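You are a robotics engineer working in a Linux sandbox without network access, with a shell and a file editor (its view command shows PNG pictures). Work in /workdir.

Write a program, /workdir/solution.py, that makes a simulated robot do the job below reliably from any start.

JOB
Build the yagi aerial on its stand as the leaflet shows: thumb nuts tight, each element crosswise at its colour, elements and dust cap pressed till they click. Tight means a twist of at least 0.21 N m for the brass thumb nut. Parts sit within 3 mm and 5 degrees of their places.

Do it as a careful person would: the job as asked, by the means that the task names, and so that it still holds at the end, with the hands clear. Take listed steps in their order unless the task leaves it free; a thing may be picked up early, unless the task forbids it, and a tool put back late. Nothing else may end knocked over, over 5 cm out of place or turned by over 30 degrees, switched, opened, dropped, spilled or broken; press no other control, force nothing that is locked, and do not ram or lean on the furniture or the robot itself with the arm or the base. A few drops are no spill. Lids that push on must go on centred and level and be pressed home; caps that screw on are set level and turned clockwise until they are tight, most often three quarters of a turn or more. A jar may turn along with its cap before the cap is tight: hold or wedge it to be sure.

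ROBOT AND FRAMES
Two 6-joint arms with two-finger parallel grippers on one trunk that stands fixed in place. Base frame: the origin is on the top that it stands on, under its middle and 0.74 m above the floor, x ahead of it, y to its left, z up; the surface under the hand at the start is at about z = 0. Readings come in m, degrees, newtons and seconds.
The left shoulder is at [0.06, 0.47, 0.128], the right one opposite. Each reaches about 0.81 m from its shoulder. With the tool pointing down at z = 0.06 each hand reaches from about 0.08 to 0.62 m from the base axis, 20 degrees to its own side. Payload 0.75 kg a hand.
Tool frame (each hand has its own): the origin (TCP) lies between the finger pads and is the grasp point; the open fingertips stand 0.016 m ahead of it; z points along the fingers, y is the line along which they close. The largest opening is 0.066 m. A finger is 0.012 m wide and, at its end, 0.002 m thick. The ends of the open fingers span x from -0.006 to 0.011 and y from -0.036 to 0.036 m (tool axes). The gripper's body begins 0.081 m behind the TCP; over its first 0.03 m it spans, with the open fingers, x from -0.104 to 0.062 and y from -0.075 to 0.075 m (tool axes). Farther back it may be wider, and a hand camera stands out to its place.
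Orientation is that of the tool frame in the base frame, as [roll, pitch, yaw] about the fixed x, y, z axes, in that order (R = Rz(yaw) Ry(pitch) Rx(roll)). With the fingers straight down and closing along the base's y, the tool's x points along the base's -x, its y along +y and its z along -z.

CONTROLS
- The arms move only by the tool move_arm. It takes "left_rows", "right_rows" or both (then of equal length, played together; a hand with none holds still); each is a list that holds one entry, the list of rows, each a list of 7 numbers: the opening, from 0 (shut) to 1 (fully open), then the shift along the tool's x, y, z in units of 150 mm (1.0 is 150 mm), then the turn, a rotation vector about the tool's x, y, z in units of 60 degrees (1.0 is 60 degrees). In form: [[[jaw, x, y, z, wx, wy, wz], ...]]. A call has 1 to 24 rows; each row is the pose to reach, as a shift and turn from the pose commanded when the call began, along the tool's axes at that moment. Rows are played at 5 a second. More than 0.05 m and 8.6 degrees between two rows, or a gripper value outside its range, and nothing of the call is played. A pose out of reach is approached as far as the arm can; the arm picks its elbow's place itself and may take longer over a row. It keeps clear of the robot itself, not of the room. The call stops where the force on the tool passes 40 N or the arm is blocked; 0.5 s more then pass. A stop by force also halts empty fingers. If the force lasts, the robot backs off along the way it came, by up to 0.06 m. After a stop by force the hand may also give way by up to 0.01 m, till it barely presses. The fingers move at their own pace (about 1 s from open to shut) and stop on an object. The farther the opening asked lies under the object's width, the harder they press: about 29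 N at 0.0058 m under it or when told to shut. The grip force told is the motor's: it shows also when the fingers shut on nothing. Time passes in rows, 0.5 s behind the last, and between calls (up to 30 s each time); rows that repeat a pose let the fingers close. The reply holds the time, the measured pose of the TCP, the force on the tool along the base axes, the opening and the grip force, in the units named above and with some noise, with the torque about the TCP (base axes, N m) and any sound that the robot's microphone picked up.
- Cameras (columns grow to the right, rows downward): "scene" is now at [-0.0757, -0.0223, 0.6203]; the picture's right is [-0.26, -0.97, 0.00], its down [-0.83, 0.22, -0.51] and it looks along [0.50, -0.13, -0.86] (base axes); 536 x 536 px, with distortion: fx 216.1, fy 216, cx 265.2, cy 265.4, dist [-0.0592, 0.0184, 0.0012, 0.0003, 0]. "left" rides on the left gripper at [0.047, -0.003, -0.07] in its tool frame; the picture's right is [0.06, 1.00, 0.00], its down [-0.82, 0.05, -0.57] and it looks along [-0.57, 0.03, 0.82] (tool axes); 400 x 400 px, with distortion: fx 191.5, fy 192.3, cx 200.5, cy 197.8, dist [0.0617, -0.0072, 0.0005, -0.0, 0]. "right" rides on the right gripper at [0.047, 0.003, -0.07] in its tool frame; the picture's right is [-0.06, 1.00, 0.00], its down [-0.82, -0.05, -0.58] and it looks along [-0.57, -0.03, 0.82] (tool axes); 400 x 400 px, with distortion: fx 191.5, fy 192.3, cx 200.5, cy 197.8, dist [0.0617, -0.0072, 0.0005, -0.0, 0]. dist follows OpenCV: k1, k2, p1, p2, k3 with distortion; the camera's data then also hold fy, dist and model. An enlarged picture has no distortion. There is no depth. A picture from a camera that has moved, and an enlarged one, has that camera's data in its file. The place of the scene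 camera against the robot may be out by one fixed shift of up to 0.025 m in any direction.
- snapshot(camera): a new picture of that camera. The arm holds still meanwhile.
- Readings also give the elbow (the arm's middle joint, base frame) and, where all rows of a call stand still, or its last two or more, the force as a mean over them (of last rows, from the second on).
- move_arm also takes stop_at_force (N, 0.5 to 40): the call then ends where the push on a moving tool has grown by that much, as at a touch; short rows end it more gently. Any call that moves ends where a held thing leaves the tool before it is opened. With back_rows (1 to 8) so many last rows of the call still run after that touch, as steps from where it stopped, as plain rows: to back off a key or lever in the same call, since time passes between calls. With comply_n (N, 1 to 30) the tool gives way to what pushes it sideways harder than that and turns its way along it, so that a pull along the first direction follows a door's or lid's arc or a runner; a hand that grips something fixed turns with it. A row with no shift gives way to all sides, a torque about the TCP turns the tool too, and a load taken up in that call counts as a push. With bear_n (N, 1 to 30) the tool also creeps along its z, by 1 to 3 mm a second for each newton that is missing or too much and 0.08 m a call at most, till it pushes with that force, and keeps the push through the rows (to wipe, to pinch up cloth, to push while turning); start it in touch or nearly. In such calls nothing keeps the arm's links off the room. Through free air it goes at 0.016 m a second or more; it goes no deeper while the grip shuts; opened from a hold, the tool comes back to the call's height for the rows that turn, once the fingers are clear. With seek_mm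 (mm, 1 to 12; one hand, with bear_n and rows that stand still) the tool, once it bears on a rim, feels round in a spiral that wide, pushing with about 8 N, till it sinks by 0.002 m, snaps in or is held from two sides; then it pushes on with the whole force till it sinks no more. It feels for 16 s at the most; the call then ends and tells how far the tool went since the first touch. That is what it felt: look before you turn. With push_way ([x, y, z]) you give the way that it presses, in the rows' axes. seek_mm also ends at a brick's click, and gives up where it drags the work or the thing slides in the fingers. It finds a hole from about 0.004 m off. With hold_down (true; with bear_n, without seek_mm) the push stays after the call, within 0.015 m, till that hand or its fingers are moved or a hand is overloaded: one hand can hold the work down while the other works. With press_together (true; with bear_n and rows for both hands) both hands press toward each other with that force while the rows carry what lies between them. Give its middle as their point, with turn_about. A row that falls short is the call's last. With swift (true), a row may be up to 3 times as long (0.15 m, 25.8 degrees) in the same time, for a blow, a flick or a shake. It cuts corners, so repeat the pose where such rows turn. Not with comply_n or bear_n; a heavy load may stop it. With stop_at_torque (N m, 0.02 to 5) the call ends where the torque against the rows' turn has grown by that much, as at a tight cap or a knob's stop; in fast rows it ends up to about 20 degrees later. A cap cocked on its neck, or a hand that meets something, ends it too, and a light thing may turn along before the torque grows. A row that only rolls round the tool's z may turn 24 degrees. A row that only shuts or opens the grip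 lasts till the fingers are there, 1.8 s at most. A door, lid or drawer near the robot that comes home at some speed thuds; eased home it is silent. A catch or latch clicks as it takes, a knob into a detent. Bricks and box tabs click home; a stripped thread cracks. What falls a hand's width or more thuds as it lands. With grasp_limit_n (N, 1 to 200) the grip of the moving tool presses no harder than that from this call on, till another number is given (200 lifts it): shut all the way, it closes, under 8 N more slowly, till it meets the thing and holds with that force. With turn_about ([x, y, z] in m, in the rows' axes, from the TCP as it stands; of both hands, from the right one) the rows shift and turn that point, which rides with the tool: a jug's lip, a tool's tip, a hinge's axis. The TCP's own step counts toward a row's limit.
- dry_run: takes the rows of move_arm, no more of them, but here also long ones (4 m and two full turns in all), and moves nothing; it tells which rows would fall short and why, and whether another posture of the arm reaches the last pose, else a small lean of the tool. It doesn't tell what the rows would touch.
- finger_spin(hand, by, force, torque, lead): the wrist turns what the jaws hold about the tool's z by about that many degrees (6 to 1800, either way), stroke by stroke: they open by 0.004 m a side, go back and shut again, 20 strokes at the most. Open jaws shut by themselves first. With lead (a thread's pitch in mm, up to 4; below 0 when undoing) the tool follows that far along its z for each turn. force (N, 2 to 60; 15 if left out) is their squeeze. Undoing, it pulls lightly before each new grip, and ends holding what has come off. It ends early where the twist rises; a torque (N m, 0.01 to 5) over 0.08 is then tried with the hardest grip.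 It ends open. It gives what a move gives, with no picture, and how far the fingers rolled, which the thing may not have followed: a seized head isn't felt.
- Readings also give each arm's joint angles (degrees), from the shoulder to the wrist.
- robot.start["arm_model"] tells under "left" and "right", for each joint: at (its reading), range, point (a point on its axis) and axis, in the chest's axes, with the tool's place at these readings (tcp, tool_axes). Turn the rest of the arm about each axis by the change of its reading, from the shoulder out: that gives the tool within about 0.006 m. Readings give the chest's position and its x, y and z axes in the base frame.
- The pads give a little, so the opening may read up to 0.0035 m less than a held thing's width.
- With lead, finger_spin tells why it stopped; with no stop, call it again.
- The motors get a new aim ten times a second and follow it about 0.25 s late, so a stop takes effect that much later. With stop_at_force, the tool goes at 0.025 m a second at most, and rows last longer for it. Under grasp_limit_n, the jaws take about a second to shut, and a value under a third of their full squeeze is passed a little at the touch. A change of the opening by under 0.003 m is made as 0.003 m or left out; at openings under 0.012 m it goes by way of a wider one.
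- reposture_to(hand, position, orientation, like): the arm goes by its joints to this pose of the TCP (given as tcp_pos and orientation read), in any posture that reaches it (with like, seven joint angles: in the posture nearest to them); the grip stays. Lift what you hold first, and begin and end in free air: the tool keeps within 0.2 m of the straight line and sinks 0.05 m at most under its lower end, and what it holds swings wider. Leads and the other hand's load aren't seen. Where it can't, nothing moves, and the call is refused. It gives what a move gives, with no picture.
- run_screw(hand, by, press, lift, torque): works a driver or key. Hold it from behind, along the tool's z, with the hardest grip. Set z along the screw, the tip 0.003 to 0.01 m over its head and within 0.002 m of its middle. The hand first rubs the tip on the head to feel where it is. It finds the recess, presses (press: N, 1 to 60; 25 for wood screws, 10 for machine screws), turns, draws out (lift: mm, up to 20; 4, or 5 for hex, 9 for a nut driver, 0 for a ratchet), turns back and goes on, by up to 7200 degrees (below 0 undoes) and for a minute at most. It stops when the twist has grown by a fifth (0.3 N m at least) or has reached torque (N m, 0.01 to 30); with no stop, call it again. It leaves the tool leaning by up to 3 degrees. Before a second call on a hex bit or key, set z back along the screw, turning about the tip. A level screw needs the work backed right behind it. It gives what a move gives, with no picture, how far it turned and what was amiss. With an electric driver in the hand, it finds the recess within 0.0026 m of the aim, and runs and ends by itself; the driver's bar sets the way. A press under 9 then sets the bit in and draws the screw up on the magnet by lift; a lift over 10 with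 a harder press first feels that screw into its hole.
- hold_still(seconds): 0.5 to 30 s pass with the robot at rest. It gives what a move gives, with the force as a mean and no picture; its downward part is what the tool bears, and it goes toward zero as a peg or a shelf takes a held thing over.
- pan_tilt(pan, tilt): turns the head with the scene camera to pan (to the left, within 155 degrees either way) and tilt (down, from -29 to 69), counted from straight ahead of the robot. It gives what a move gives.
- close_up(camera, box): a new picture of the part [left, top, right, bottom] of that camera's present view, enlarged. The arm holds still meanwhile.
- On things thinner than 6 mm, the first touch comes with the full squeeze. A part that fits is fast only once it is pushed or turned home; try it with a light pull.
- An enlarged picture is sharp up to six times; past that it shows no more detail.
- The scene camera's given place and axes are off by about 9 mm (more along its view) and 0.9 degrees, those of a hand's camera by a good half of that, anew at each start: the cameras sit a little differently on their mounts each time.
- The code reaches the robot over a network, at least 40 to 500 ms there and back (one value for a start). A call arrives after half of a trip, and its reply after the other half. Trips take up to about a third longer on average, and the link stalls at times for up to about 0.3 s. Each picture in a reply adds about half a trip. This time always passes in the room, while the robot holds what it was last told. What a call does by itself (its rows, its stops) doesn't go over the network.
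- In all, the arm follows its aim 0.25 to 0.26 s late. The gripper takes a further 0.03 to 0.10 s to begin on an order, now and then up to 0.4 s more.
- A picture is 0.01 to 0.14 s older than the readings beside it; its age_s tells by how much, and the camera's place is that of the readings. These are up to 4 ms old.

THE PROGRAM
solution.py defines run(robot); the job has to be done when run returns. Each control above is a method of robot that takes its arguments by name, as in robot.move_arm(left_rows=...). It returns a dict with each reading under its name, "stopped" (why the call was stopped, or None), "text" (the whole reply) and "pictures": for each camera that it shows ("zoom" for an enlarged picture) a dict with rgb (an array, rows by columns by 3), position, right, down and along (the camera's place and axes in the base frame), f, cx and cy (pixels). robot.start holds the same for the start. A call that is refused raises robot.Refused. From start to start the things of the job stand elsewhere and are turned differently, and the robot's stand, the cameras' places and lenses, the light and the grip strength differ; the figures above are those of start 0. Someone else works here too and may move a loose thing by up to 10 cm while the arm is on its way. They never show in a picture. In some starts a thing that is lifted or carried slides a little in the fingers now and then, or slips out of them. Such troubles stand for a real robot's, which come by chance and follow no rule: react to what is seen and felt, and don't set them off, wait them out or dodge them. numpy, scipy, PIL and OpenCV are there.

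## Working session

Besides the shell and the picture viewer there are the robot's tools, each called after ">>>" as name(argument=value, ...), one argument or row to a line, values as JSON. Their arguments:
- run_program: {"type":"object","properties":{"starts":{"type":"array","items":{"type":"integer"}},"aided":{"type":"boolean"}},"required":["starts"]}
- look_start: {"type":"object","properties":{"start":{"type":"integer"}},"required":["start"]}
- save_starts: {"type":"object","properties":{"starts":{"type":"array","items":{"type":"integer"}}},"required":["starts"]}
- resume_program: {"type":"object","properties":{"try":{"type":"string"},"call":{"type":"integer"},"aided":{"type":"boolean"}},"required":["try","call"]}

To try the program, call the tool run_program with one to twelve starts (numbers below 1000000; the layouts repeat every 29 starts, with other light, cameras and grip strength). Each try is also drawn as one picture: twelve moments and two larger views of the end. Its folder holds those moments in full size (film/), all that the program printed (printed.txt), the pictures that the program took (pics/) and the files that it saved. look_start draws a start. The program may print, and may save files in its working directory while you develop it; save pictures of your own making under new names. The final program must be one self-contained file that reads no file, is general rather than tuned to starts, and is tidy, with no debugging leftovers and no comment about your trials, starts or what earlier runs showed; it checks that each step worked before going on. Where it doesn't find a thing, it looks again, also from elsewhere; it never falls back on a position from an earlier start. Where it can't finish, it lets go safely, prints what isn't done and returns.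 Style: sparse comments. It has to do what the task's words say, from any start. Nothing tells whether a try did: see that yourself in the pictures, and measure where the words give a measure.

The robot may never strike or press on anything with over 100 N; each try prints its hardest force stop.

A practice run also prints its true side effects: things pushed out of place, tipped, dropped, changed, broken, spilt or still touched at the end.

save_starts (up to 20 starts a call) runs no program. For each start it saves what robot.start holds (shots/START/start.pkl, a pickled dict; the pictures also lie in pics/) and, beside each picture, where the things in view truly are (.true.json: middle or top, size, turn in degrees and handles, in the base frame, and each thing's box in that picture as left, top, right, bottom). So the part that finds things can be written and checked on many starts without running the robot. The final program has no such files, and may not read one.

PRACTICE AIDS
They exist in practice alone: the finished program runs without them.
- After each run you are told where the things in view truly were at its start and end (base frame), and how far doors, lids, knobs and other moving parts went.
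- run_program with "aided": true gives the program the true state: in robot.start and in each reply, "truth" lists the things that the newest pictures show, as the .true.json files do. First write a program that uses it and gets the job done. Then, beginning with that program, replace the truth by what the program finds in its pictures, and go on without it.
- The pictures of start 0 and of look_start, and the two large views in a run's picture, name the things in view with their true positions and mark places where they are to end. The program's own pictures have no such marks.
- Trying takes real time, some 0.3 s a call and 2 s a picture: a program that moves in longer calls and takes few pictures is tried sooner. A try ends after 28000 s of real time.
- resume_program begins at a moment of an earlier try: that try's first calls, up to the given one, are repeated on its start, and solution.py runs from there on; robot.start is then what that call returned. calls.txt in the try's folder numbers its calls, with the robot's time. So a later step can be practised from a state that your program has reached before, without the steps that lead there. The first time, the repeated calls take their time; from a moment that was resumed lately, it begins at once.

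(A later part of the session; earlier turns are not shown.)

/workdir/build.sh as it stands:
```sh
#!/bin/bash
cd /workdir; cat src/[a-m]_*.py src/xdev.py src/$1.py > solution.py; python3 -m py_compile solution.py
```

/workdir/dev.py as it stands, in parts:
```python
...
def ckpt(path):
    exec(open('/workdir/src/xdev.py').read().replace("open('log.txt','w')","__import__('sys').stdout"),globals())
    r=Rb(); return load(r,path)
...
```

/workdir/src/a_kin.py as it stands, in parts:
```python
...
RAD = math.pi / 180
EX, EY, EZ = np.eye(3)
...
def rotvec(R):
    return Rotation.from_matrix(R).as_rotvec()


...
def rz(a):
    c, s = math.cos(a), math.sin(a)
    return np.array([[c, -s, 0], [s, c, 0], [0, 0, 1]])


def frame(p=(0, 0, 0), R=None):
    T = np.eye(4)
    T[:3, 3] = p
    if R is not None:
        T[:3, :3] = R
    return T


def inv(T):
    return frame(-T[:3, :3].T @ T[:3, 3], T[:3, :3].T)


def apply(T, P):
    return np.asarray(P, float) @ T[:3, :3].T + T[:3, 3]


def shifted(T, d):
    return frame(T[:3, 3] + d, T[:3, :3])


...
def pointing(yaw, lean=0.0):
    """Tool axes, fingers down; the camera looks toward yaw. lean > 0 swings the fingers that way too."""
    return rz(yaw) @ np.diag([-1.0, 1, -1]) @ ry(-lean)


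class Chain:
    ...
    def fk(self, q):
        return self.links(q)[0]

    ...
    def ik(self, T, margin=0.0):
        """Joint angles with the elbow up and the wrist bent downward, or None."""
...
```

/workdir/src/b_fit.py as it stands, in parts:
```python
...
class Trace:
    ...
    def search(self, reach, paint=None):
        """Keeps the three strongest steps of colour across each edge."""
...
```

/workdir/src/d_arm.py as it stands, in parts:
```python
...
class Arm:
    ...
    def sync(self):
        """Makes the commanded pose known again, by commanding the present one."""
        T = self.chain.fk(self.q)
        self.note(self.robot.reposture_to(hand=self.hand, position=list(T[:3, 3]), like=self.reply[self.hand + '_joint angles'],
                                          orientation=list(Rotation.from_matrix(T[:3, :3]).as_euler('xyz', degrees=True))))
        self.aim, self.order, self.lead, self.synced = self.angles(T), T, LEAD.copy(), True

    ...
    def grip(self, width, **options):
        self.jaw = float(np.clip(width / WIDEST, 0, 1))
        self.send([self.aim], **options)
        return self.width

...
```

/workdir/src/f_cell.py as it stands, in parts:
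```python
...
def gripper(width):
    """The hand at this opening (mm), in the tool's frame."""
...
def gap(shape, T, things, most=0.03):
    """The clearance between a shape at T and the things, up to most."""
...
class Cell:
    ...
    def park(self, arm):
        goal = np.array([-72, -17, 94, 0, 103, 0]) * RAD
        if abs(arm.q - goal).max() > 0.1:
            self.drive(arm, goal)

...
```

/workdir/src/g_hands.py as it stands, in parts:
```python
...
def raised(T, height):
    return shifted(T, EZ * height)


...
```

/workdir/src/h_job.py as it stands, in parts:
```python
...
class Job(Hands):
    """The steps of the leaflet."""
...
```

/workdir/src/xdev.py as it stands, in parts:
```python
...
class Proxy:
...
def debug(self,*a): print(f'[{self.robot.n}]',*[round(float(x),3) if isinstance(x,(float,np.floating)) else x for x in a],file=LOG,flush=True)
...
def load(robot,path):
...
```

```bash
cd /workdir; cat > t.py <<'EOF'
from dev import *
import re
o=pickle.load(open('runs/041_start0/out.pkl','rb'))
c=ckpt('runs/040_start4/ck_s0.pkl'); arm=c.arms[1]; base=c.body[3]
for az,z,yaw,lean,Ts,r in o:
    m=re.search(r'\(row (\d+): ([^;]*); short by ([\d.]+) m and ([\d.]+)',r['text'])
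    if not m: print(az,z,yaw,lean,'ok',len(Ts),r['text'][:80]); continue
    T=Ts[int(m[1])-1]; rr=np.linalg.norm(T[:2,3]-arm.chain.base[:2])+float(m[3])
    T=frame(arm.chain.base*[1,1,0]+rz(az*RAD)@EX*rr+EZ*z,T[:3,:3])
    q=arm.chain.ik(T); W=T[:3,3]-T[:3,2]*arm.chain.l3
    print(az,z,yaw,lean,m[2][-14:],'r %.3f'%rr,m[4],'gap %.3f'%gap(gripper(66),T,[base],0.2),'wrist r,z %.3f %.3f'%(np.linalg.norm(W[:2]-arm.chain.base[:2]),W[2]),None if q is None else (q/RAD).round())
EOF
python3 t.py
```

```text
0 0.005 0 0 e robot's body r 0.167 0.0 gap 0.023 wrist r,z 0.167 0.205 [  0. -17. 156.   0.  41.   0.]
0 0.005 45 0 e robot's body r 0.174 0.0 gap 0.015 wrist r,z 0.174 0.205 [  0. -15. 155.   0.  40. -45.]
0 0.005 45 40 e robot's body r 0.214 0.0 gap 0.017 wrist r,z 0.153 0.158 [ -36.   -5.  161.   71.   42. -143.]
0 0.005 90 0 e robot's body r 0.186 0.0 gap 0.024 wrist r,z 0.186 0.205 [  0. -13. 153.   0.  40. -90.]
0 0.005 90 40 e robot's body r 0.187 0.0 gap 0.014 wrist r,z 0.227 0.158 [ -35.    5.  147.   38.   60. -153.]
0 0.005 135 0 e robot's body r 0.176 0.0 gap 0.016 wrist r,z 0.176 0.205 [   0.  -15.  154.    0.   40. -135.]
0 0.005 135 40 e robot's body r 0.146 0.0 gap 0.009 wrist r,z 0.253 0.158 [ -21.    8.  141.   16.   69. -167.]
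0 0.005 225 0 e robot's body r 0.174 0.0 gap 0.014 wrist r,z 0.174 0.205 [  0. -15. 155.   0.  40. 135.]
0 0.005 225 40 e robot's body r 0.145 0.0 gap 0.008 wrist r,z 0.252 0.158 [ 21.   8. 142. -16.  69. 167.]
0 0.005 270 0 e robot's body r 0.188 0.0 gap 0.024 wrist r,z 0.188 0.205 [  0. -12. 152.   0.  40.  90.]
0 0.005 270 40 e robot's body r 0.185 0.0 gap 0.014 wrist r,z 0.225 0.158 [ 35.   5. 147. -38.  60. 153.]
0 0.005 315 0 e robot's body r 0.175 0.0 gap 0.016 wrist r,z 0.175 0.205 [  0. -15. 155.   0.  40.  45.]
0 0.005 315 40 e robot's body r 0.212 0.0 gap 0.003 wrist r,z 0.151 0.158 [ 37.  -6. 162. -70.  43. 144.]
0 0.05 0 0 e robot's body r 0.128 0.0 gap -0.016 wrist r,z 0.128 0.250 [  0. -36. 157.   0.  59.   0.]
0 0.05 0 40 e robot's body r 0.211 0.0 gap -0.018 wrist r,z 0.082 0.203 [  0. -40. 170.   0.  10.   0.]
0 0.05 45 0 e robot's body r 0.164 0.0 gap 0.006 wrist r,z 0.164 0.250 [  0. -27. 152.   0.  55. -45.]
0 0.05 45 40 e robot's body r 0.188 0.0 gap -0.002 wrist r,z 0.133 0.203 [ -43.  -24.  162.   52.   54. -125.]
0 0.05 90 0 e robot's body r 0.168 0.0 gap 0.011 wrist r,z 0.168 0.250 [  0. -26. 151.   0.  54. -90.]
0 0.05 90 40 e robot's body r 0.169 0.0 gap 0.012 wrist r,z 0.212 0.203 [ -37.   -8.  148.   33.   70. -147.]
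0 0.05 135 0 e robot's body r 0.166 0.0 gap 0.007 wrist r,z 0.166 0.250 [   0.  -26.  152.    0.   55. -135.]
0 0.05 135 40 e robot's body r 0.146 0.0 gap 0.014 wrist r,z 0.253 0.203 [ -21.   -1.  140.   15.   79. -164.]
0 0.05 225 0 e robot's body r 0.164 0.0 gap 0.005 wrist r,z 0.164 0.250 [  0. -27. 152.   0.  55. 135.]
0 0.05 225 40 e robot's body r 0.145 0.0 gap 0.013 wrist r,z 0.252 0.203 [ 21.  -1. 140. -15.  79. 164.]
0 0.05 270 0 e robot's body r 0.168 0.0 gap 0.011 wrist r,z 0.168 0.250 [  0. -26. 151.   0.  54.  90.]
0 0.05 270 40 e robot's body r 0.168 0.0 gap 0.011 wrist r,z 0.211 0.203 [ 37.  -8. 148. -33.  70. 147.]
0 0.05 315 0 e robot's body r 0.167 0.0 gap 0.009 wrist r,z 0.167 0.250 [  0. -26. 151.   0.  55.  45.]
0 0.05 315 40 e robot's body r 0.189 0.0 gap -0.018 wrist r,z 0.134 0.203 [ 43. -24. 162. -52.  54. 125.]
70 0.005 0 0 e robot's body r 0.164 0.0 gap 0.018 wrist r,z 0.164 0.205 [ 70. -17. 157.   0.  41.   0.]
70 0.005 45 0 e robot's body r 0.167 0.0 gap 0.011 wrist r,z 0.167 0.205 [ 70. -17. 156.   0.  41. -45.]
70 0.005 45 40 e robot's body r 0.211 0.0 gap 0.013 wrist r,z 0.150 0.158 [  33.   -6.  162.   70.   43. -144.]
70 0.005 90 0 e robot's body r 0.184 0.0 gap 0.020 wrist r,z 0.184 0.205 [ 70. -13. 153.   0.  40. -90.]
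70 0.005 90 40 e robot's body r 0.185 0.0 gap 0.018 wrist r,z 0.225 0.158 [  35.    5.  147.   38.   60. -153.]
70 0.005 135 0  the shoulder) r 0.337 42.0 gap 0.117 wrist r,z 0.337 0.205 [  70.   11.  122.    0.   47. -135.]
70 0.005 135 40  the shoulder) r 0.319 33.0 gap 0.134 wrist r,z 0.420 0.158 [  58.   29.  103.   20.   83. -156.]
70 0.005 225 0 e robot's body r 0.167 0.0 gap 0.009 wrist r,z 0.167 0.205 [ 70. -17. 156.   0.  41. 135.]
70 0.005 225 40 e robot's body r 0.139 0.0 gap 0.004 wrist r,z 0.247 0.158 [ 92.   7. 143. -16.  68. 168.]
70 0.005 270 0 e robot's body r 0.183 0.0 gap 0.017 wrist r,z 0.183 0.205 [ 70. -13. 153.   0.  40.  90.]
70 0.005 270 40 e robot's body r 0.177 0.0 gap 0.014 wrist r,z 0.218 0.158 [106.   4. 149. -37.  60. 154.]
70 0.005 315 0 e robot's body r 0.172 0.0 gap 0.015 wrist r,z 0.172 0.205 [ 70. -16. 155.   0.  40.  45.]
70 0.005 315 40 e robot's body r 0.211 0.0 gap 0.004 wrist r,z 0.150 0.158 [107.  -6. 162. -70.  43. 144.]
70 0.05 0 0 e robot's body r 0.126 0.0 gap -0.018 wrist r,z 0.126 0.250 [ 70. -37. 158.   0.  59.  -0.]
70 0.05 0 40 e robot's body r 0.208 0.0 gap -0.022 wrist r,z 0.079 0.203 [ 70. -41. 170.   0.  11.   0.]
70 0.05 45 0 e robot's body r 0.158 0.0 gap 0.002 wrist r,z 0.158 0.250 [ 70. -28. 153.   0.  55. -45.]
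70 0.05 45 40 e robot's body r 0.185 0.0 gap -0.006 wrist r,z 0.131 0.203 [  26.  -25.  162.   52.   55. -125.]
70 0.05 90 0 e robot's body r 0.167 0.0 gap 0.008 wrist r,z 0.167 0.250 [ 70. -26. 151.   0.  55. -90.]
70 0.05 90 40 e robot's body r 0.169 0.0 gap 0.015 wrist r,z 0.212 0.203 [  33.   -8.  148.   33.   70. -147.]
70 0.05 135 0  the shoulder) r 0.328 42.0 gap 0.110 wrist r,z 0.328 0.250 [  70.    4.  121.    0.   55. -135.]
70 0.05 135 40  the shoulder) r 0.313 34.0 gap 0.141 wrist r,z 0.414 0.203 [  57.   23.  103.   20.   89. -154.]
70 0.05 225 0 e robot's body r 0.159 0.0 gap 0.003 wrist r,z 0.159 0.250 [ 70. -28. 153.   0.  55. 135.]
70 0.05 225 40 e robot's body r 0.138 0.0 gap 0.011 wrist r,z 0.246 0.203 [ 92.  -2. 141. -15.  79. 165.]
70 0.05 270 0 e robot's body r 0.165 0.0 gap 0.006 wrist r,z 0.165 0.250 [ 70. -26. 152.   0.  55.  90.]
70 0.05 270 40 e robot's body r 0.161 0.0 gap 0.006 wrist r,z 0.206 0.203 [109.  -9. 149. -32.  71. 148.]
70 0.05 315 0 e robot's body r 0.161 0.0 gap 0.004 wrist r,z 0.161 0.250 [ 70. -27. 152.   0.  55.  45.]
70 0.05 315 40 e robot's body r 0.187 0.0 gap -0.018 wrist r,z 0.132 0.203 [113. -24. 162. -52.  54. 125.]
```

```bash
cd /workdir; sed -n 305,316p runs/040_start2/log.txt | cut -c1-200; sed -n 288,297p runs/040_start12/log.txt | cut -c1-200; python3 - <<'EOF'
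import json,glob,numpy as np
for s in range(29):
    f=glob.glob(f'shots/{s}/pics/*scene*.true.json')
    d=json.load(open(f[0]))
    if s==0: print(str(d)[:600])
    L=d if isinstance(d,list) else d.get('things',d)
    for t in L:
        p=t.get('middle') or t.get('top')
        r=min(np.hypot(p[0]-0.06,p[1]-y) for y in (0.47,-0.47))
        if r<0.17: print(s,t.get('name'),p,round(r,3))
EOF
```

```text
[692]    boom 0.744 [ 0.07 -0.81  0.15  0.03 -0.06  0.31] tip [-0.39  0.14  4.65] [-1.4  -4.7   0.83] [3.5, 5.9, 6.9]
   SAY 693 heard: snap
[693]    bear 9 [-2.3, 3.6, 9.3] [0.23, 0.47, 0.09] [ 0.04 -0.98  0.36 -1.05 -1.2   1.62]
[696] CHECKPOINT s13 calls 696 clock 1102.6 real 1221 cpu 45
[696] STEP 14 press in element 8 (yellow)
[698] fetch yellow [ 185.78 -476.39    7.62] cost 99
[698] restage yellow right width 0.033 open 0.047 cost 1.3 from [ 185.78 -476.39    7.62] to [ 374.75 -190.91    6.  ] 0 0
[700] pick yellow right score 0.723 shift [ 0.58 -0.48 -0.55 -1.03  0.03  0.78] low 0.964
   SAY 701 right hand out of reach, approached as far as the arm can: row 4 (row 4: the arm would meet the robot's body; short by 0.004 m and 0.0 degrees)
[703] pick yellow right score 0.717 shift [-0.03  0.02 -0.2  -0.58  0.49  0.42] low 0.857
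   SAY 704 right hand out of reach, approached as far as the arm can: row 2 (row 2: the arm would meet the robot's body; short by 0.006 m and 0.0 degrees)
   SAY 706 right hand out of reach, approached as far as the arm can: row 1 (row 1: the arm would meet the robot's body; short by 0.016 m and 1.0 degrees)
[629]    bear 15 [7.5, 21.7, 21.5] [0.52, 0.1, -0.25] [-1.92  0.09  1.26 -1.62 -3.11  1.57]
[637] press yellow left 0.632 [-0.05 -2.04  1.33  0.12  0.15 -1.18]
   SAY 643 heard: snap
[643]    bear 10 [4.2, -4.2, 20.3] [0.13, 0.05, 0.03] [-0.84  1.06  0.36  0.05  0.23 -0.15]
[645] CHECKPOINT s13 calls 645 clock 969.7 real 1074 cpu 38
[645] STEP 14 press in element 8 (yellow)
[649] fetch yellow [ 240.38 -467.39    4.94] cost 0.532
   SAY 650 right hand out of reach, approached as far as the arm can: row 17 (row 17: the arm would meet the robot's body; short by 0.005 m and 5.0 degrees)
[652] pick yellow right score 0.647 shift [ 0.49 -0.7   1.13 -0.87 -0.33 -0.41] low -0.349
   SAY 653 right hand out of reach, approached as far as the arm can: row 3 (row 3: the arm would meet the robot's body; short by 0.006 m and 2.0 degrees)
{'time_s': 0.0, 'things': [{'name': 'aerial boom', 'centre': [0.385, -0.097, 0.01], 'size': [0.49, 0.022, 0.02], 'yaw': -89.0, 'tilt': 0, 'foot_top_z': [0.0, 0.02], 'box': [184, 218, 321, 255]}, {'name': 'brass thumb nut', 'centre': [0.474, 0.193, 0.008], 'size': [0.03, 0.03, 0.015], 'yaw': -93.0, 'tilt': 0, 'foot_top_z': [0.0, 0.015], 'box': [166, 229, 176, 238]}, {'name': 'brass thumb nut', 'centre': [0.426, 0.203, 0.008], 'size': [0.03, 0.03, 0.015], 'yaw': -92.0, 'tilt': 0, 'foot_top_z': [0.0, 0.015], 'box': [164, 240, 173, 249]}, {'name': 'black reflector', 'centre': [0.484, 0.067, 0.006]Traceback (most recent call last):
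  File "<stdin>", line 9, in <module>
  File "<stdin>", line 9, in <genexpr>
TypeError: 'NoneType' object is not subscriptable
```

```bash
cd /workdir; python3 - <<'EOF'
import json,glob,numpy as np
for s in range(29):
    f=glob.glob(f'shots/{s}/pics/*scene*.true.json')
    d=json.load(open(f[0]))
    for t in d['things']:
        p=t.get('centre') or t.get('top')
        if p is None: continue
        r=min(np.hypot(p[0]-0.06,p[1]-y) for y in (0.47,-0.47))
        if r<0.16: print(s,t.get('name'),p,round(r,3),t.get('yaw'))
EOF
```

```text
0 red director [0.181, 0.387, 0.006] 0.147 6.0
0 blue director [0.187, -0.386, 0.006] 0.152 -155.0
1 red director [0.208, 0.415, 0.006] 0.158 176.0
1 blue director [0.195, -0.432, 0.006] 0.14 70.0
2 yellow director [0.199, -0.475, 0.006] 0.139 36.0
3 yellow director [0.121, -0.326, 0.006] 0.156 -162.0
4 red director [0.12, 0.352, 0.006] 0.132 123.0
6 black reflector [0.204, 0.466, 0.006] 0.144 17.0
7 blue director [0.143, -0.341, 0.006] 0.153 18.0
8 yellow director [0.131, -0.352, 0.006] 0.138 71.0
9 red director [0.186, 0.551, 0.006] 0.15 -14.0
9 blue director [0.119, -0.356, 0.006] 0.128 24.0
12 yellow director [0.192, 0.507, 0.006] 0.137 3.0
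13 blue director [0.176, -0.381, 0.006] 0.146 -121.0
14 blue director [0.21, -0.477, 0.006] 0.15 -109.0
15 blue director [0.144, -0.597, 0.006] 0.152 54.0
17 red director [0.09, 0.313, 0.006] 0.16 18.0
18 yellow director [0.187, -0.422, 0.006] 0.136 -110.0
20 yellow director [0.199, 0.474, 0.006] 0.139 162.0
20 yellow director [0.165, -0.368, 0.006] 0.146 40.0
21 yellow director [0.124, 0.335, 0.006] 0.149 56.0
22 yellow director [0.194, -0.416, 0.006] 0.144 -142.0
22 blue director [0.211, 0.45, 0.006] 0.152 -106.0
23 yellow director [0.044, -0.339, 0.006] 0.132 -30.0
23 blue director [0.067, 0.328, 0.006] 0.142 121.0
26 yellow director [0.157, -0.379, 0.006] 0.133 88.0
27 blue director [0.157, -0.368, 0.006] 0.141 -128.0
28 black reflector [0.123, 0.338, 0.006] 0.146 -28.0
28 yellow director [0.186, -0.418, 0.006] 0.136 -109.0
```

```bash
cd /workdir; cat > src/x7.py <<'EOF'
def run(robot):
    c=Job(Proxy(robot)); out=[]
    for arm in c.arms: arm.sync(); arm.grip(0.036)
    def probe(arm,centre,az,z,yaw,lean,r0):
        back=inv(arm.order)
        Ts=[frame(centre+rz(az*RAD)@EX*r+EZ*z,pointing((yaw+az)*RAD,lean*RAD)) for r in r0-0.009*np.arange(16)]
        qs=list(itertools.takewhile(lambda q:q is not None,(arm.chain.ik(T,0.02) for T in Ts)))
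        if not qs: return
        up=arm.chain.ik(raised(Ts[0],0.1))
        if up is None: return
        Ts=[arm.chain.fk(q) for q in np.linspace(arm.q,up,9)[1:]]+Ts[:len(qs)]
        rows=[[arm.jaw,*(D[:3,3]/0.15),*(rotvec(D[:3,:3])/RAD/60)] for D in (back@T for T in Ts)]
        try: r=robot.dry_run(**{arm.hand+'_rows':[np.array(rows).tolist()]})['text']
        except robot.Refused as e: r='REFUSED '+str(e)
        out.append((arm.hand,centre,az,z,yaw,lean,Ts,r))
    arm=c.arms[1]
    for az,yaw,lean in itertools.product((-60,-30,0,20,45,70,90),range(0,360,45),(0,20,40)):
        probe(arm,arm.chain.base*[1,1,0],az,0.018,yaw,lean,0.24)
    for az,yaw,lean in itertools.product((0,45),range(0,360,90),(0,30)):
        probe(arm,arm.chain.base*[1,1,0],az,0.05,yaw,lean,0.24)
    for az,yaw,lean in itertools.product((-30,-80),range(0,360,90),(0,30)):
        probe(arm,np.zeros(3),az,0.018,yaw,lean,0.2)
    arm=c.arms[0]
    for az,yaw,lean in itertools.product((0,-45),range(0,360,90),(0,30)):
        probe(arm,arm.chain.base*[1,1,0],az,0.018,yaw,lean,0.24)
    pickle.dump(out,open('out.pkl','wb'))
EOF
./build.sh x7
```

```text
(no output)
```

>>> run_program(
  starts=[0],
  aided=true,
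)

```text
start 0: the program ran to its end; ended at 50 s after 182 calls; force stops 0; side effects: none; picture: runs/042_start0/film.png
truly, at the start (base frame, m): aerial boom middle [0.385, -0.097, 0.01], turned -89.0 degrees; brass thumb nut middle [0.474, 0.193, 0.008], turned -93.0 degrees; brass thumb nut middle [0.426, 0.203, 0.008], turned -92.0 degrees; black reflector middle [0.484, 0.067, 0.006], turned -162.0 degrees; white dipole middle [0.238, 0.036, 0.01], turned -174.0 degrees; red director middle [0.205, 0.267, 0.006], turned -16.0 degrees; red director middle [0.181, 0.387, 0.006], turned 6.0 degrees; red director middle [0.465, -0.242, 0.006], turned -119.0 degrees; yellow director middle [0.315, -0.092, 0.014], turned 40.0 degrees; yellow director middle [0.444, -0.411, 0.006], turned 19.0 degrees; yellow director middle [0.302, -0.364, 0.01], turned -81.0 degrees; blue director middle [0.412, 0.263, 0.006], turned -18.0 degrees; blue director middle [0.387, -0.618, 0.006], turned -147.0 degrees; blue director middle [0.212, -0.305, 0.006], turned -22.0 degrees; blue director middle [0.187, -0.386, 0.006], turned -155.0 degrees; orange dust cap middle [0.502, 0.264, 0.007], turned -65.0 degrees
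truly, at the end (base frame, m): aerial boom middle [0.385, -0.097, 0.01], turned -89.0 degrees; brass thumb nut middle [0.474, 0.193, 0.008], turned -93.0 degrees; brass thumb nut middle [0.426, 0.203, 0.008], turned -92.0 degrees; black reflector middle [0.484, 0.067, 0.006], turned -162.0 degrees; white dipole middle [0.238, 0.036, 0.01], turned -174.0 degrees; red director middle [0.205, 0.267, 0.006], turned -16.0 degrees; red director middle [0.181, 0.387, 0.006], turned 6.0 degrees; red director middle [0.465, -0.242, 0.006], turned -119.0 degrees; yellow director middle [0.315, -0.092, 0.014], turned 40.0 degrees; yellow director middle [0.444, -0.411, 0.006], turned 19.0 degrees; yellow director middle [0.302, -0.364, 0.01], turned -81.0 degrees; blue director middle [0.412, 0.263, 0.006], turned -18.0 degrees; blue director middle [0.387, -0.618, 0.006], turned -147.0 degrees; blue director middle [0.212, -0.305, 0.006], turned -22.0 degrees; blue director middle [0.187, -0.386, 0.006], turned -155.0 degrees; orange dust cap middle [0.502, 0.264, 0.007], turned -65.0 degrees
```

```bash
cd /workdir; cat > t.py <<'EOF'
from dev import *
import re
o=pickle.load(open('runs/042_start0/out.pkl','rb'))
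c=ckpt('runs/040_start4/ck_s0.pkl'); B=[]
tab={}
for hand,centre,az,z,yaw,lean,Ts,r in o:
    m=re.search(r'\(row (\d+): ([^;]*); short by ([\d.]+) m and ([\d.]+)',r)
    key=(hand,tuple(centre.round(2)),az,z,lean)
    if not m: tab.setdefault(key,{})[yaw]='<%3d'%(np.linalg.norm((Ts[-1][:3,3]-centre)[:2])*1e3); continue
    if 'body' not in m[2] or int(m[1])<9: tab.setdefault(key,{})[yaw]='  ? '; continue
    T=Ts[int(m[1])-1]; rr=np.linalg.norm(T[:2,3]-centre[:2])+float(m[3])
    T=frame(centre+rz(az*RAD)@EX*rr+EZ*z,T[:3,:3]); B.append((hand,centre,az,z,yaw,lean,T))
    tab.setdefault(key,{})[yaw]='%4d'%(rr*1e3)
for k,v in tab.items(): print(k[0][0],k[1][1],*k[2:],'\t',' '.join(v.get(y,'  - ') for y in range(0,360,45)))
pickle.dump(B,open('B.pkl','wb'))
EOF
python3 t.py
```

```text
r -0.47 -60 0.018 0 	  141  162  157  153   -    ?   155  152
r -0.47 -60 0.018 20 	  198  194  173  132   -    ?   186  178
r -0.47 -60 0.018 40 	   -   215  173  122   -    ?   186  214
r -0.47 -30 0.018 0 	  143  169  164  169   -   168  164  169
r -0.47 -30 0.018 20 	  208  197  183  151   -   150  183  196
r -0.47 -30 0.018 40 	   -   224  183  140   -   139  185  225
r -0.47 0 0.018 0 	  141  159  158  161   -   159  158  160
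r -0.47 0 0.018 20 	  197  192  185  149   -   147  182  194
r -0.47 0 0.018 40 	   -   214  186  136   -   135  184  213
r -0.47 20 0.018 0 	  144  167  162  162   -   168  162  163
r -0.47 20 0.018 20 	  204  196  176  142   -   154  186  189
r -0.47 20 0.018 40 	   -   221  177  132   -   141  186  220
r -0.47 45 0.018 0 	  143  166  163  168   -   166  163  168
r -0.47 45 0.018 20 	  205  191  185  154   -   146  175  196
r -0.47 45 0.018 40 	   -   222  188   ?    -   136  176  221
r -0.47 70 0.018 0 	  138  154  156   ?    -   152  155  159
r -0.47 70 0.018 20 	  193  184  182   ?    -   140  178  189
r -0.47 70 0.018 40 	   -   209  184   ?    -   129  178  207
r -0.47 90 0.018 0 	  153  162  158   ?    -   163  156  156
r -0.47 90 0.018 20 	  198  194  173   ?    -   148  183  180
r -0.47 90 0.018 40 	   -   214   ?    ?    -   136  183  212
r -0.47 0 0.05 0 	  131   -   155   -    -    -   155   - 
r -0.47 0 0.05 30 	  191   -   156   -    -    -   155   - 
r -0.47 45 0.05 0 	  135   -   159   -    -    -   158   - 
r -0.47 45 0.05 30 	  165   -   159   -    -    -   157   - 
r 0.0 -30 0.018 0 	   91   -   106   -   123   -    ?    - 
r 0.0 -30 0.018 30 	  131   -   100   -  < 65   -    ?    - 
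r 0.0 -80 0.018 0 	   -    -   107   -   132   -    ?    - 
r 0.0 -80 0.018 30 	   -    -   101   -  < 65   -    ?    - 
l 0.47 0 0.018 0 	  140   -   158   -    -    -   158   - 
l 0.47 0 0.018 30 	  206   -   182   -    -    -   185   - 
l 0.47 -45 0.018 0 	  145   -   162   -    -    -   162   - 
l 0.47 -45 0.018 30 	  214   -   169   -    -    -   184   - 
```

```bash
cd /workdir; cat > t.py <<'EOF'
from dev import *
from scipy.optimize import least_squares
B=[b for b in pickle.load(open('B.pkl','rb')) if abs(b[1][1])>0.1]
G=gripper(36).points
P=[apply(b[6],G)-b[1] for b in B]
RZ=[np.c_[np.hypot(p[:,0],p[:,1]),p[:,2]] for p in P]
def cyl(rz,R,h):
    a,b=rz[:,0]-R,rz[:,1]-h
    return (np.hypot(np.maximum(a,0),np.maximum(b,0))+np.minimum(np.maximum(a,b),0)).min()
def res(x): return np.array([min(cyl(rz,x[0],x[1]),cyl(rz,x[2],x[3])) for rz in RZ])-x[4]
for x0 in ([0.1,0.02,0.06,0.15,0.02],[0.08,0.08,0.05,0.2,0.02],[0.06,0.06,0.04,0.15,0.04]):
    s=least_squares(res,x0); r=res(s.x); print((s.x*1e3).round(),(r.std()*1e3).round(1),(r.min()*1e3).round(),(r.max()*1e3).round())
tab={}
for b,e in zip(B,r): tab.setdefault((b[3],b[5]),{}).setdefault(b[4],[]).append(e*1e3)
for k,v in tab.items(): print(k,{y:(round(np.min(e)),round(np.max(e))) for y,e in v.items()})
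EOF
python3 t.py
```

```text
[146.  81. 100. 125. -24.] 5.7 -23.0 11.0
[ 2512.  2491.    83.   -36. -2406.] 5.6 -12.0 11.0
[118.  81.  78. 191.  -6.] 5.6 -18.0 13.0
(0.018, 0) {0: (-3, 10), 45: (-6, -2), 90: (-5, -3), 135: (-4, -3), 270: (-6, -3), 315: (-7, -2), 225: (-5, -3)}
(0.018, 20) {0: (-7, 4), 45: (-3, 2), 90: (2, 12), 135: (-7, 5), 270: (3, 13), 315: (-6, 2), 225: (-1, 5)}
(0.018, 40) {45: (-14, 0), 90: (2, 8), 135: (-12, 5), 270: (2, 7), 315: (-16, 1), 225: (-5, 5)}
(0.05, 0) {0: (-7, -3), 90: (4, 8), 270: (4, 7)}
(0.05, 30) {0: (-18, -1), 90: (5, 6), 270: (4, 5)}
(0.018, 30) {0: (-8, -3), 90: (1, 9), 270: (9, 9)}
```

```bash
cd /workdir; cat > t.py <<'EOF'
from dev import *
import re
from scipy.optimize import least_squares
B=[b for b in pickle.load(open('B.pkl','rb')) if abs(b[1][1])>0.1]
for az,z,yaw,lean,Ts,r in pickle.load(open('runs/041_start0/out.pkl','rb')):
    m=re.search(r'\(row (\d+): ([^;]*); short by ([\d.]+) m and ([\d.]+)',r['text'])
    if m and 'body' in m[2]:
        ce=np.array([0.06,-0.47,0]); T=Ts[int(m[1])-1]; rr=np.linalg.norm(T[:2,3]-ce[:2])+float(m[3])
        B.append(('right',ce,az,z,yaw,lean,frame(ce+rz(az*RAD)@EX*rr+EZ*z,T[:3,:3])))
Ts=np.array([shifted(b[6],-b[1]) for b in B])
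def cyl(P,R,h):
    a,b=np.hypot(P[...,0],P[...,1])-R,P[...,2]-h
    return np.hypot(np.maximum(a,0),np.maximum(b,0))+np.minimum(np.maximum(a,b),0)
def res(x,n):
    S=x[4:].reshape(n,4); C=np.vstack([S[:,:3],S[:,:3]*[1,-1,1]]); r=np.r_[S[:,3],S[:,3]]
    P=np.einsum('nij,kj->nki',Ts[:,:3,:3],C)+Ts[:,None,:3,3]
    return (np.minimum(cyl(P,x[0],x[1]),cyl(P,x[2],x[3]))-r).min(1)
rng=np.random.default_rng(0); best=None
for n,S0 in ((3,[0,0.02,0,0.02, 0,0.06,-0.09,0.03, 0.05,0,-0.09,0.03]),(4,[0,0.02,0,0.02, 0,0.06,-0.09,0.03, 0.05,0,-0.09,0.03, 0,0.03,-0.05,0.03])):
  best=None
  for k in range(40):
    x0=np.r_[0.1,0.02,0.06,0.1,S0]; x1=x0+rng.normal(0,0.012,len(x0))
    s=least_squares(lambda x:np.r_[res(x,n),0.03*(x-x0)],x1,loss='soft_l1',f_scale=0.003)
    if best is None or s.cost<best.cost: best=s
  r=res(best.x,n); print((best.x*1e3).round(),(r.std()*1e3).round(1),(r.min()*1e3).round(),(r.max()*1e3).round())
tab={}
for b,e in zip(B,r): tab.setdefault((b[3],b[5]),{}).setdefault(b[4],[]).append(e*1e3)
for k,v in tab.items(): print(k,{y:(round(np.min(e)),round(np.max(e))) for y,e in v.items()})
tab={}
for b,e in zip(B,r): tab.setdefault(b[2],[]).append(e*1e3)
print({k:round(np.mean(v),1) for k,v in tab.items()})
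EOF
python3 t.py
```

```text
[ 32. -34.  32.  67. 151.  62. 245.  31. -69. 168.  24.  39. 177. -83. -99.  51.] 2.0 -13.0 8.0
[128.  66. 104.  93.  -4.   1.   4.   2. -16.  61. -43.  -3.  66.  36. -73.  -1.  14.  32. -14.  -2.] 3.6 -13.0 15.0
(0.018, 0) {0: (0, 0), 45: (-5, 0), 90: (-5, -1), 135: (-1, -1), 270: (-6, -1), 315: (-6, 0), 225: (-1, -1)}
(0.018, 20) {0: (0, 0), 45: (0, 0), 90: (2, 2), 135: (-2, 2), 270: (2, 2), 315: (-5, 0), 225: (2, 2)}
(0.018, 40) {45: (-3, 10), 90: (-1, 3), 135: (-13, -1), 270: (-1, 2), 315: (-5, 11), 225: (-6, -1)}
(0.05, 0) {0: (0, 0), 90: (0, 7), 270: (0, 7), 45: (0, 5), 135: (15, 15), 225: (8, 13), 315: (2, 8)}
(0.05, 30) {0: (-11, 1), 90: (-1, 2), 270: (-2, 0)}
(0.018, 30) {0: (-9, -2), 90: (1, 1), 270: (1, 1)}
(0.005, 0) {0: (1, 4), 45: (-6, 1), 90: (-1, 1), 135: (0, 0), 225: (-8, -2), 270: (-2, 3), 315: (-1, 2)}
(0.005, 40) {45: (-3, 0), 90: (0, 2), 135: (1, 1), 225: (-5, 0), 270: (-8, 0), 315: (-3, -2)}
(0.05, 40) {0: (0, 0), 45: (-2, 0), 90: (8, 8), 135: (11, 11), 225: (3, 10), 270: (4, 7), 315: (-1, 0)}
{-60: np.float64(-1.7), -30: np.float64(0.9), 0: np.float64(1.3), 20: np.float64(0.5), 45: np.float64(0.3), 70: np.float64(-0.8), 90: np.float64(-0.7), -45: np.float64(-0.4)}
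```

```bash
cd /workdir; python3 -c "
import pickle,re,collections
o=pickle.load(open('runs/042_start0/out.pkl','rb'))
C=collections.Counter(re.sub(r'-?[\d.]+(, -?[\d.]+)*','N',x[-1]) for x in o)
for k,v in C.most_common(): print(v,k)
"
cat > src/x7.py <<'EOF'
def run(robot):
    c=Job(Proxy(robot)); out=[]
    for arm in c.arms: arm.sync()
    B=pickle.load(open('/workdir/B.pkl','rb'))
    for k,(hand,centre,az,z,yaw,lean,T) in enumerate(B[::4]):
        arm=c.arms[hand=='right']
        if k==12: c.park(c.arms[0]); c.park(c.arms[1])
        for d in (-0.002,0.006):
            D=inv(arm.order)@shifted(T,rz(az*RAD)@EX*d)
            r=robot.dry_run(**{arm.hand+'_rows':[[[0.55,*(D[:3,3]/0.15),*(rotvec(D[:3,:3])/RAD/60)]]]})['text']
            c.debug(hand,az,z,yaw,lean,d,r)
EOF
./build.sh x7
```

```text
146 right hand would fall short: row N (row N: the arm would meet the robot's body; short by N m and N degrees; no clear posture reaches the last pose from here)
15 right hand would fall short: row N (row N: joint N at its end (N is at the shoulder); short by N m and N degrees; no clear posture reaches the last pose from here)
10 left hand would fall short: row N (row N: the arm would meet the robot's body; short by N m and N degrees; no clear posture reaches the last pose from here)
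3 right hand would fall short: row N (row N: the arm would meet the robot's body; short by N m and N degrees; no clear posture reaches the last pose from here; it does with the tool turned by [N] degrees about the base axes)
2 every row is in reach
2 left hand would fall short: row N (row N: the arm would meet the robot's body; short by N m and N degrees; no clear posture reaches the last pose from here; it does with the tool turned by [N] degrees about the base axes)
```

>>> run_program(
  starts=[0],
  aided=true,
)

```text
start 0: the program ran to its end; ended at 33 s after 86 calls; force stops 0; side effects: none; picture: runs/043_start0/film.png
truly, at the start (base frame, m): aerial boom middle [0.385, -0.097, 0.01], turned -89.0 degrees; brass thumb nut middle [0.474, 0.193, 0.008], turned -93.0 degrees; brass thumb nut middle [0.426, 0.203, 0.008], turned -92.0 degrees; black reflector middle [0.484, 0.067, 0.006], turned -162.0 degrees; white dipole middle [0.238, 0.036, 0.01], turned -174.0 degrees; red director middle [0.205, 0.267, 0.006], turned -16.0 degrees; red director middle [0.181, 0.387, 0.006], turned 6.0 degrees; red director middle [0.465, -0.242, 0.006], turned -119.0 degrees; yellow director middle [0.315, -0.092, 0.014], turned 40.0 degrees; yellow director middle [0.444, -0.411, 0.006], turned 19.0 degrees; yellow director middle [0.302, -0.364, 0.01], turned -81.0 degrees; blue director middle [0.412, 0.263, 0.006], turned -18.0 degrees; blue director middle [0.387, -0.618, 0.006], turned -147.0 degrees; blue director middle [0.212, -0.305, 0.006], turned -22.0 degrees; blue director middle [0.187, -0.386, 0.006], turned -155.0 degrees; orange dust cap middle [0.502, 0.264, 0.007], turned -65.0 degrees
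truly, at the end (base frame, m): aerial boom middle [0.385, -0.097, 0.01], turned -89.0 degrees; brass thumb nut middle [0.474, 0.193, 0.008], turned -93.0 degrees; brass thumb nut middle [0.426, 0.203, 0.008], turned -92.0 degrees; black reflector middle [0.484, 0.067, 0.006], turned -162.0 degrees; white dipole middle [0.238, 0.036, 0.01], turned -174.0 degrees; red director middle [0.205, 0.267, 0.006], turned -16.0 degrees; red director middle [0.181, 0.387, 0.006], turned 6.0 degrees; red director middle [0.465, -0.242, 0.006], turned -119.0 degrees; yellow director middle [0.315, -0.092, 0.014], turned 40.0 degrees; yellow director middle [0.444, -0.411, 0.006], turned 19.0 degrees; yellow director middle [0.302, -0.364, 0.01], turned -81.0 degrees; yellow director middle [0.133, -0.635, 0.006], turned -114.0 degrees; blue director middle [0.412, 0.263, 0.006], turned -18.0 degrees; blue director middle [0.387, -0.618, 0.006], turned -147.0 degrees; blue director middle [0.212, -0.305, 0.006], turned -22.0 degrees; blue director middle [0.187, -0.386, 0.006], turned -155.0 degrees
```

```bash
cd /workdir; grep -v SAY runs/043_start0/log.txt | sed "s/hand would fall short: row 1 (row 1://; s/the arm would meet the robot's//; s/posture reaches the last pose from here//; s/it does with the tool turned by//; s/degrees about the base axes//; s/ degrees//" | cut -c1-130 | awk 'NR%2{a=$0;next}{print a; sub(/.*0.006 /,"      +6: "); print}' | head -90
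```

```text
[2] right -60 0.018 0 0 -0.002 right   body; short by 0.187 m and 23.0; no clear ;  [4.0, 14.0, 0.0] )
      +6: right   body; short by 0.183 m and 22.0; another posture of the arm reaches the last pose)
[2] right -60 0.018 45 40 -0.002 right   body; short by 0.12 m and 10.0; no clear ;  [4.0, 14.0, 0.0] )
      +6: right   body; short by 0.118 m and 9.0; another posture of the arm reaches the last pose)
[2] right -60 0.018 135 0 -0.002 right   body; short by 0.191 m and 28.0; no clear ;  [13.0, 8.0, 0.0] )
      +6: right   body; short by 0.19 m and 28.0; another posture of the arm reaches the last pose)
[2] right -60 0.018 270 20 -0.002 right   body; short by 0.183 m and 52.0; no clear ;  [12.0, 7.0, -5.0] )
      +6: right   body; short by 0.183 m and 52.0; another posture of the arm reaches the last pose)
[2] right -60 0.018 315 40 -0.002 right   body; short by 0.175 m and 36.0; no clear ;  [3.0, 11.0, -10.0] )
      +6: right   body; short by 0.169 m and 34.0; another posture of the arm reaches the last pose)
[2] right -30 0.018 45 20 -0.002 every row is in reach
      +6: every row is in reach
[2] right -30 0.018 90 40 -0.002 right   body; short by 0.091 m and 14.0; no clear ;  [-5.0, 12.0, 7.0] )
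      +6: right   body; short by 0.089 m and 14.0; another posture of the arm reaches the last pose)
[2] right -30 0.018 225 0 -0.002 right   body; short by 0.064 m and 24.0; no clear ;  [-4.0, 14.0, 0.0] )
      +6: right   body; short by 0.053 m and 20.0; no clear ;  [14.0, 4.0, 0.0] )
[2] right -30 0.018 270 20 -0.002 right   body; short by 0.004 m and 1.0; no clear ;  [7.0, 12.0, -5.0] )
      +6: every row is in reach
[2] right -30 0.018 315 40 -0.002 right   body; short by 0.016 m and 3.0; no clear ;  [-3.0, 11.0, -10.0] )
      +6: every row is in reach
[2] right 0 0.018 45 20 -0.002 every row is in reach
      +6: every row is in reach
[2] right 0 0.018 90 40 -0.002 right   body; short by 0.026 m and 7.0; no clear ;  [-11.0, 8.0, 7.0] )
      +6: every row is in reach
[4] right 0 0.018 225 0 -0.002 right   body; short by 0.115 m and 19.0; no clear ;  [0.0, 15.0, 0.0] )
      +6: right   body; short by 0.1 m and 16.0; no clear ;  [11.0, 11.0, 0.0] )
[4] right 0 0.018 270 20 -0.002 right   body; short by 0.08 m and 5.0; no clear ;  [0.0, 14.0, -5.0] )
      +6: every row is in reach
[4] right 0 0.018 315 40 -0.002 right   body; short by 0.031 m and 4.0; no clear ;  [-8.0, 8.0, -10.0] )
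      +6: every row is in reach
[4] right 20 0.018 45 20 -0.002 right   body; short by 0.048 m and 15.0; no clear ;  [-14.0, -5.0, -4.0] )
      +6: every row is in reach
[4] right 20 0.018 90 40 -0.002 right  joint 6 at its end (1 is at the shoulder); short by 0.105 m and 43.0; no clear ;  [-13.0, 4
      +6: right  joint 6 at its end (1 is at the shoulder); short by 0.107 m and 44.0; another posture of the
[4] right 20 0.018 225 0 -0.002 right   body; short by 0.129 m and 13.0; no clear ;  [-14.0, 6.0, 0.0] )
      +6: right   body; short by 0.13 m and 13.0; no clear ;  [6.0, 14.0, 0.0] )
[4] right 20 0.018 270 20 -0.002 right   body; short by 0.131 m and 5.0; no clear ;  [-5.0, 13.0, -5.0] )
      +6: right   body; short by 0.081 m and 3.0; another posture of the arm reaches the last pose)
[4] right 20 0.018 315 40 -0.002 right   body; short by 0.022 m and 3.0; no clear ;  [-10.0, 5.0, -10.0] )
      +6: every row is in reach
[4] right 45 0.018 45 20 -0.002 right   body; short by 0.134 m and 45.0; no clear ;  [-11.0, -10.0, -4.0] )
      +6: right   body; short by 0.135 m and 45.0; another posture of the arm reaches the last pose)
[4] right 45 0.018 90 40 -0.002 right   body; short by 0.15 m and 49.0; another posture of the arm reaches the last pose)
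      +6: right   body; short by 0.146 m and 47.0; another posture of the arm reaches the last pose)
[4] right 45 0.018 225 20 -0.002 right   body; short by 0.172 m and 10.0; no clear ;  [0.0, 14.0, -5.0] )
      +6: right   body; short by 0.172 m and 10.0; another posture of the arm reaches the last pose)
[4] right 45 0.018 270 40 -0.002 right   body; short by 0.19 m and 19.0; no clear ;  [-8.0, 8.0, -10.0] )
      +6: right   body; short by 0.191 m and 19.0; another posture of the arm reaches the last pose)
[4] right 70 0.018 0 0 -0.002 right   body; short by 0.199 m and 60.0; no clear ;  [-14.0, -6.0, 0.0] )
      +6: right   body; short by 0.2 m and 60.0; no clear ;  [-14.0, -6.0, 0.0] )
[4] right 70 0.018 45 40 -0.002 right   body; short by 0.2 m and 66.0; no clear ;  [-6.0, -12.0, -7.0] )
      +6: right   body; short by 0.2 m and 65.0; another posture of the arm reaches the last pose)
[4] right 70 0.018 225 0 -0.002 right   body; short by 0.21 m and 3.0; no clear ;  [-14.0, 5.0, 0.0] )
      +6: right   body; short by 0.211 m and 3.0; no clear ;  [-6.0, 14.0, 0.0] )
[4] right 70 0.018 270 20 -0.002 right   body; short by 0.231 m and 25.0; no clear ;  [-13.0, 5.0, -5.0] )
      +6: right   body; short by 0.236 m and 25.0; another posture of the arm reaches the last pose)
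[4] right 70 0.018 315 40 -0.002 right   body; short by 0.256 m and 50.0; no clear ;  [-10.0, -5.0, -10.0] )
      +6: right   body; short by 0.258 m and 50.0; another posture of the arm reaches the last pose)
[4] right 90 0.018 45 20 -0.002 right   body; short by 0.269 m and 78.0; no clear ;  [0.0, -15.0, -4.0] )
      +6: right   body; short by 0.274 m and 79.0; another posture of the arm reaches the last pose)
[4] right 90 0.018 225 0 -0.002 right   body; short by 0.242 m and 13.0; no clear ;  [-11.0, 11.0, 0.0] )
      +6: right   body; short by 0.248 m and 13.0; no clear ;  [-11.0, 11.0, 0.0] )
[4] right 90 0.018 270 20 -0.002 right   body; short by 0.257 m and 37.0; no clear ;  [-14.0, 0.0, -5.0] )
      +6: right   body; short by 0.262 m and 37.0; another posture of the arm reaches the last pose)
[4] right 90 0.018 315 40 -0.002 right   body; short by 0.316 m and 70.0; no clear ;  [-8.0, -8.0, -10.0] )
      +6: right   body; short by 0.321 m and 71.0; another posture of the arm reaches the last pose)
[4] right 0 0.05 90 30 -0.002 right   body; short by 0.07 m and 32.0; no clear ;  [-21.0, 18.0, 11.0] )
      +6: right   body; short by 0.061 m and 28.0; no clear ;  [-11.0, 9.0, 5.0] )
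[4] right 45 0.05 0 30 -0.002 right   body; short by 0.051 m and 14.0; no clear ;  [-14.0, 1.0, -5.0] )
      +6: right   body; short by 0.041 m and 11.0; another posture of the arm reaches the last pose)
[4] right 45 0.05 270 30 -0.002 right   body; short by 0.155 m and 14.0; no clear )
      +6: right   body; short by 0.154 m and 14.0; no clear ;  [-9.0, 9.0, -7.0] )
[4] right -30 0.018 90 30 -0.002 right  the arm can't take that pose from this posture; short by 0.45 m and 82.0; no clear ;  [6.0
      +6: right  the arm can't take that pose from this posture; short by 0.439 m and 81.0; no clear ;  [-5.
[4] right -80 0.018 180 0 -0.002 right   body; short by 0.366 m and 95.0; no clear ;  [-3.0, 15.0, 0.0] )
      +6: right   body; short by 0.36 m and 94.0; another posture of the arm reaches the last pose)
[4] left 0 0.018 90 30 -0.002 left   body; short by 0.086 m and 7.0; no clear ;  [-11.0, 9.0, 5.0] )
      +6: every row is in reach
[4] left -45 0.018 0 30 -0.002 left   body; short by 0.05 m and 13.0; no clear ;  [1.0, 14.0, -5.0] )
      +6: left   body; short by 0.049 m and 12.0; another posture of the arm reaches the last pose)
[4] left -45 0.018 270 30 -0.002 left   body; short by 0.147 m and 48.0; no clear ;  [9.0, 9.0, -7.0] )
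      +6: left   body; short by 0.146 m and 47.0; another posture of the arm reaches the last pose)
```

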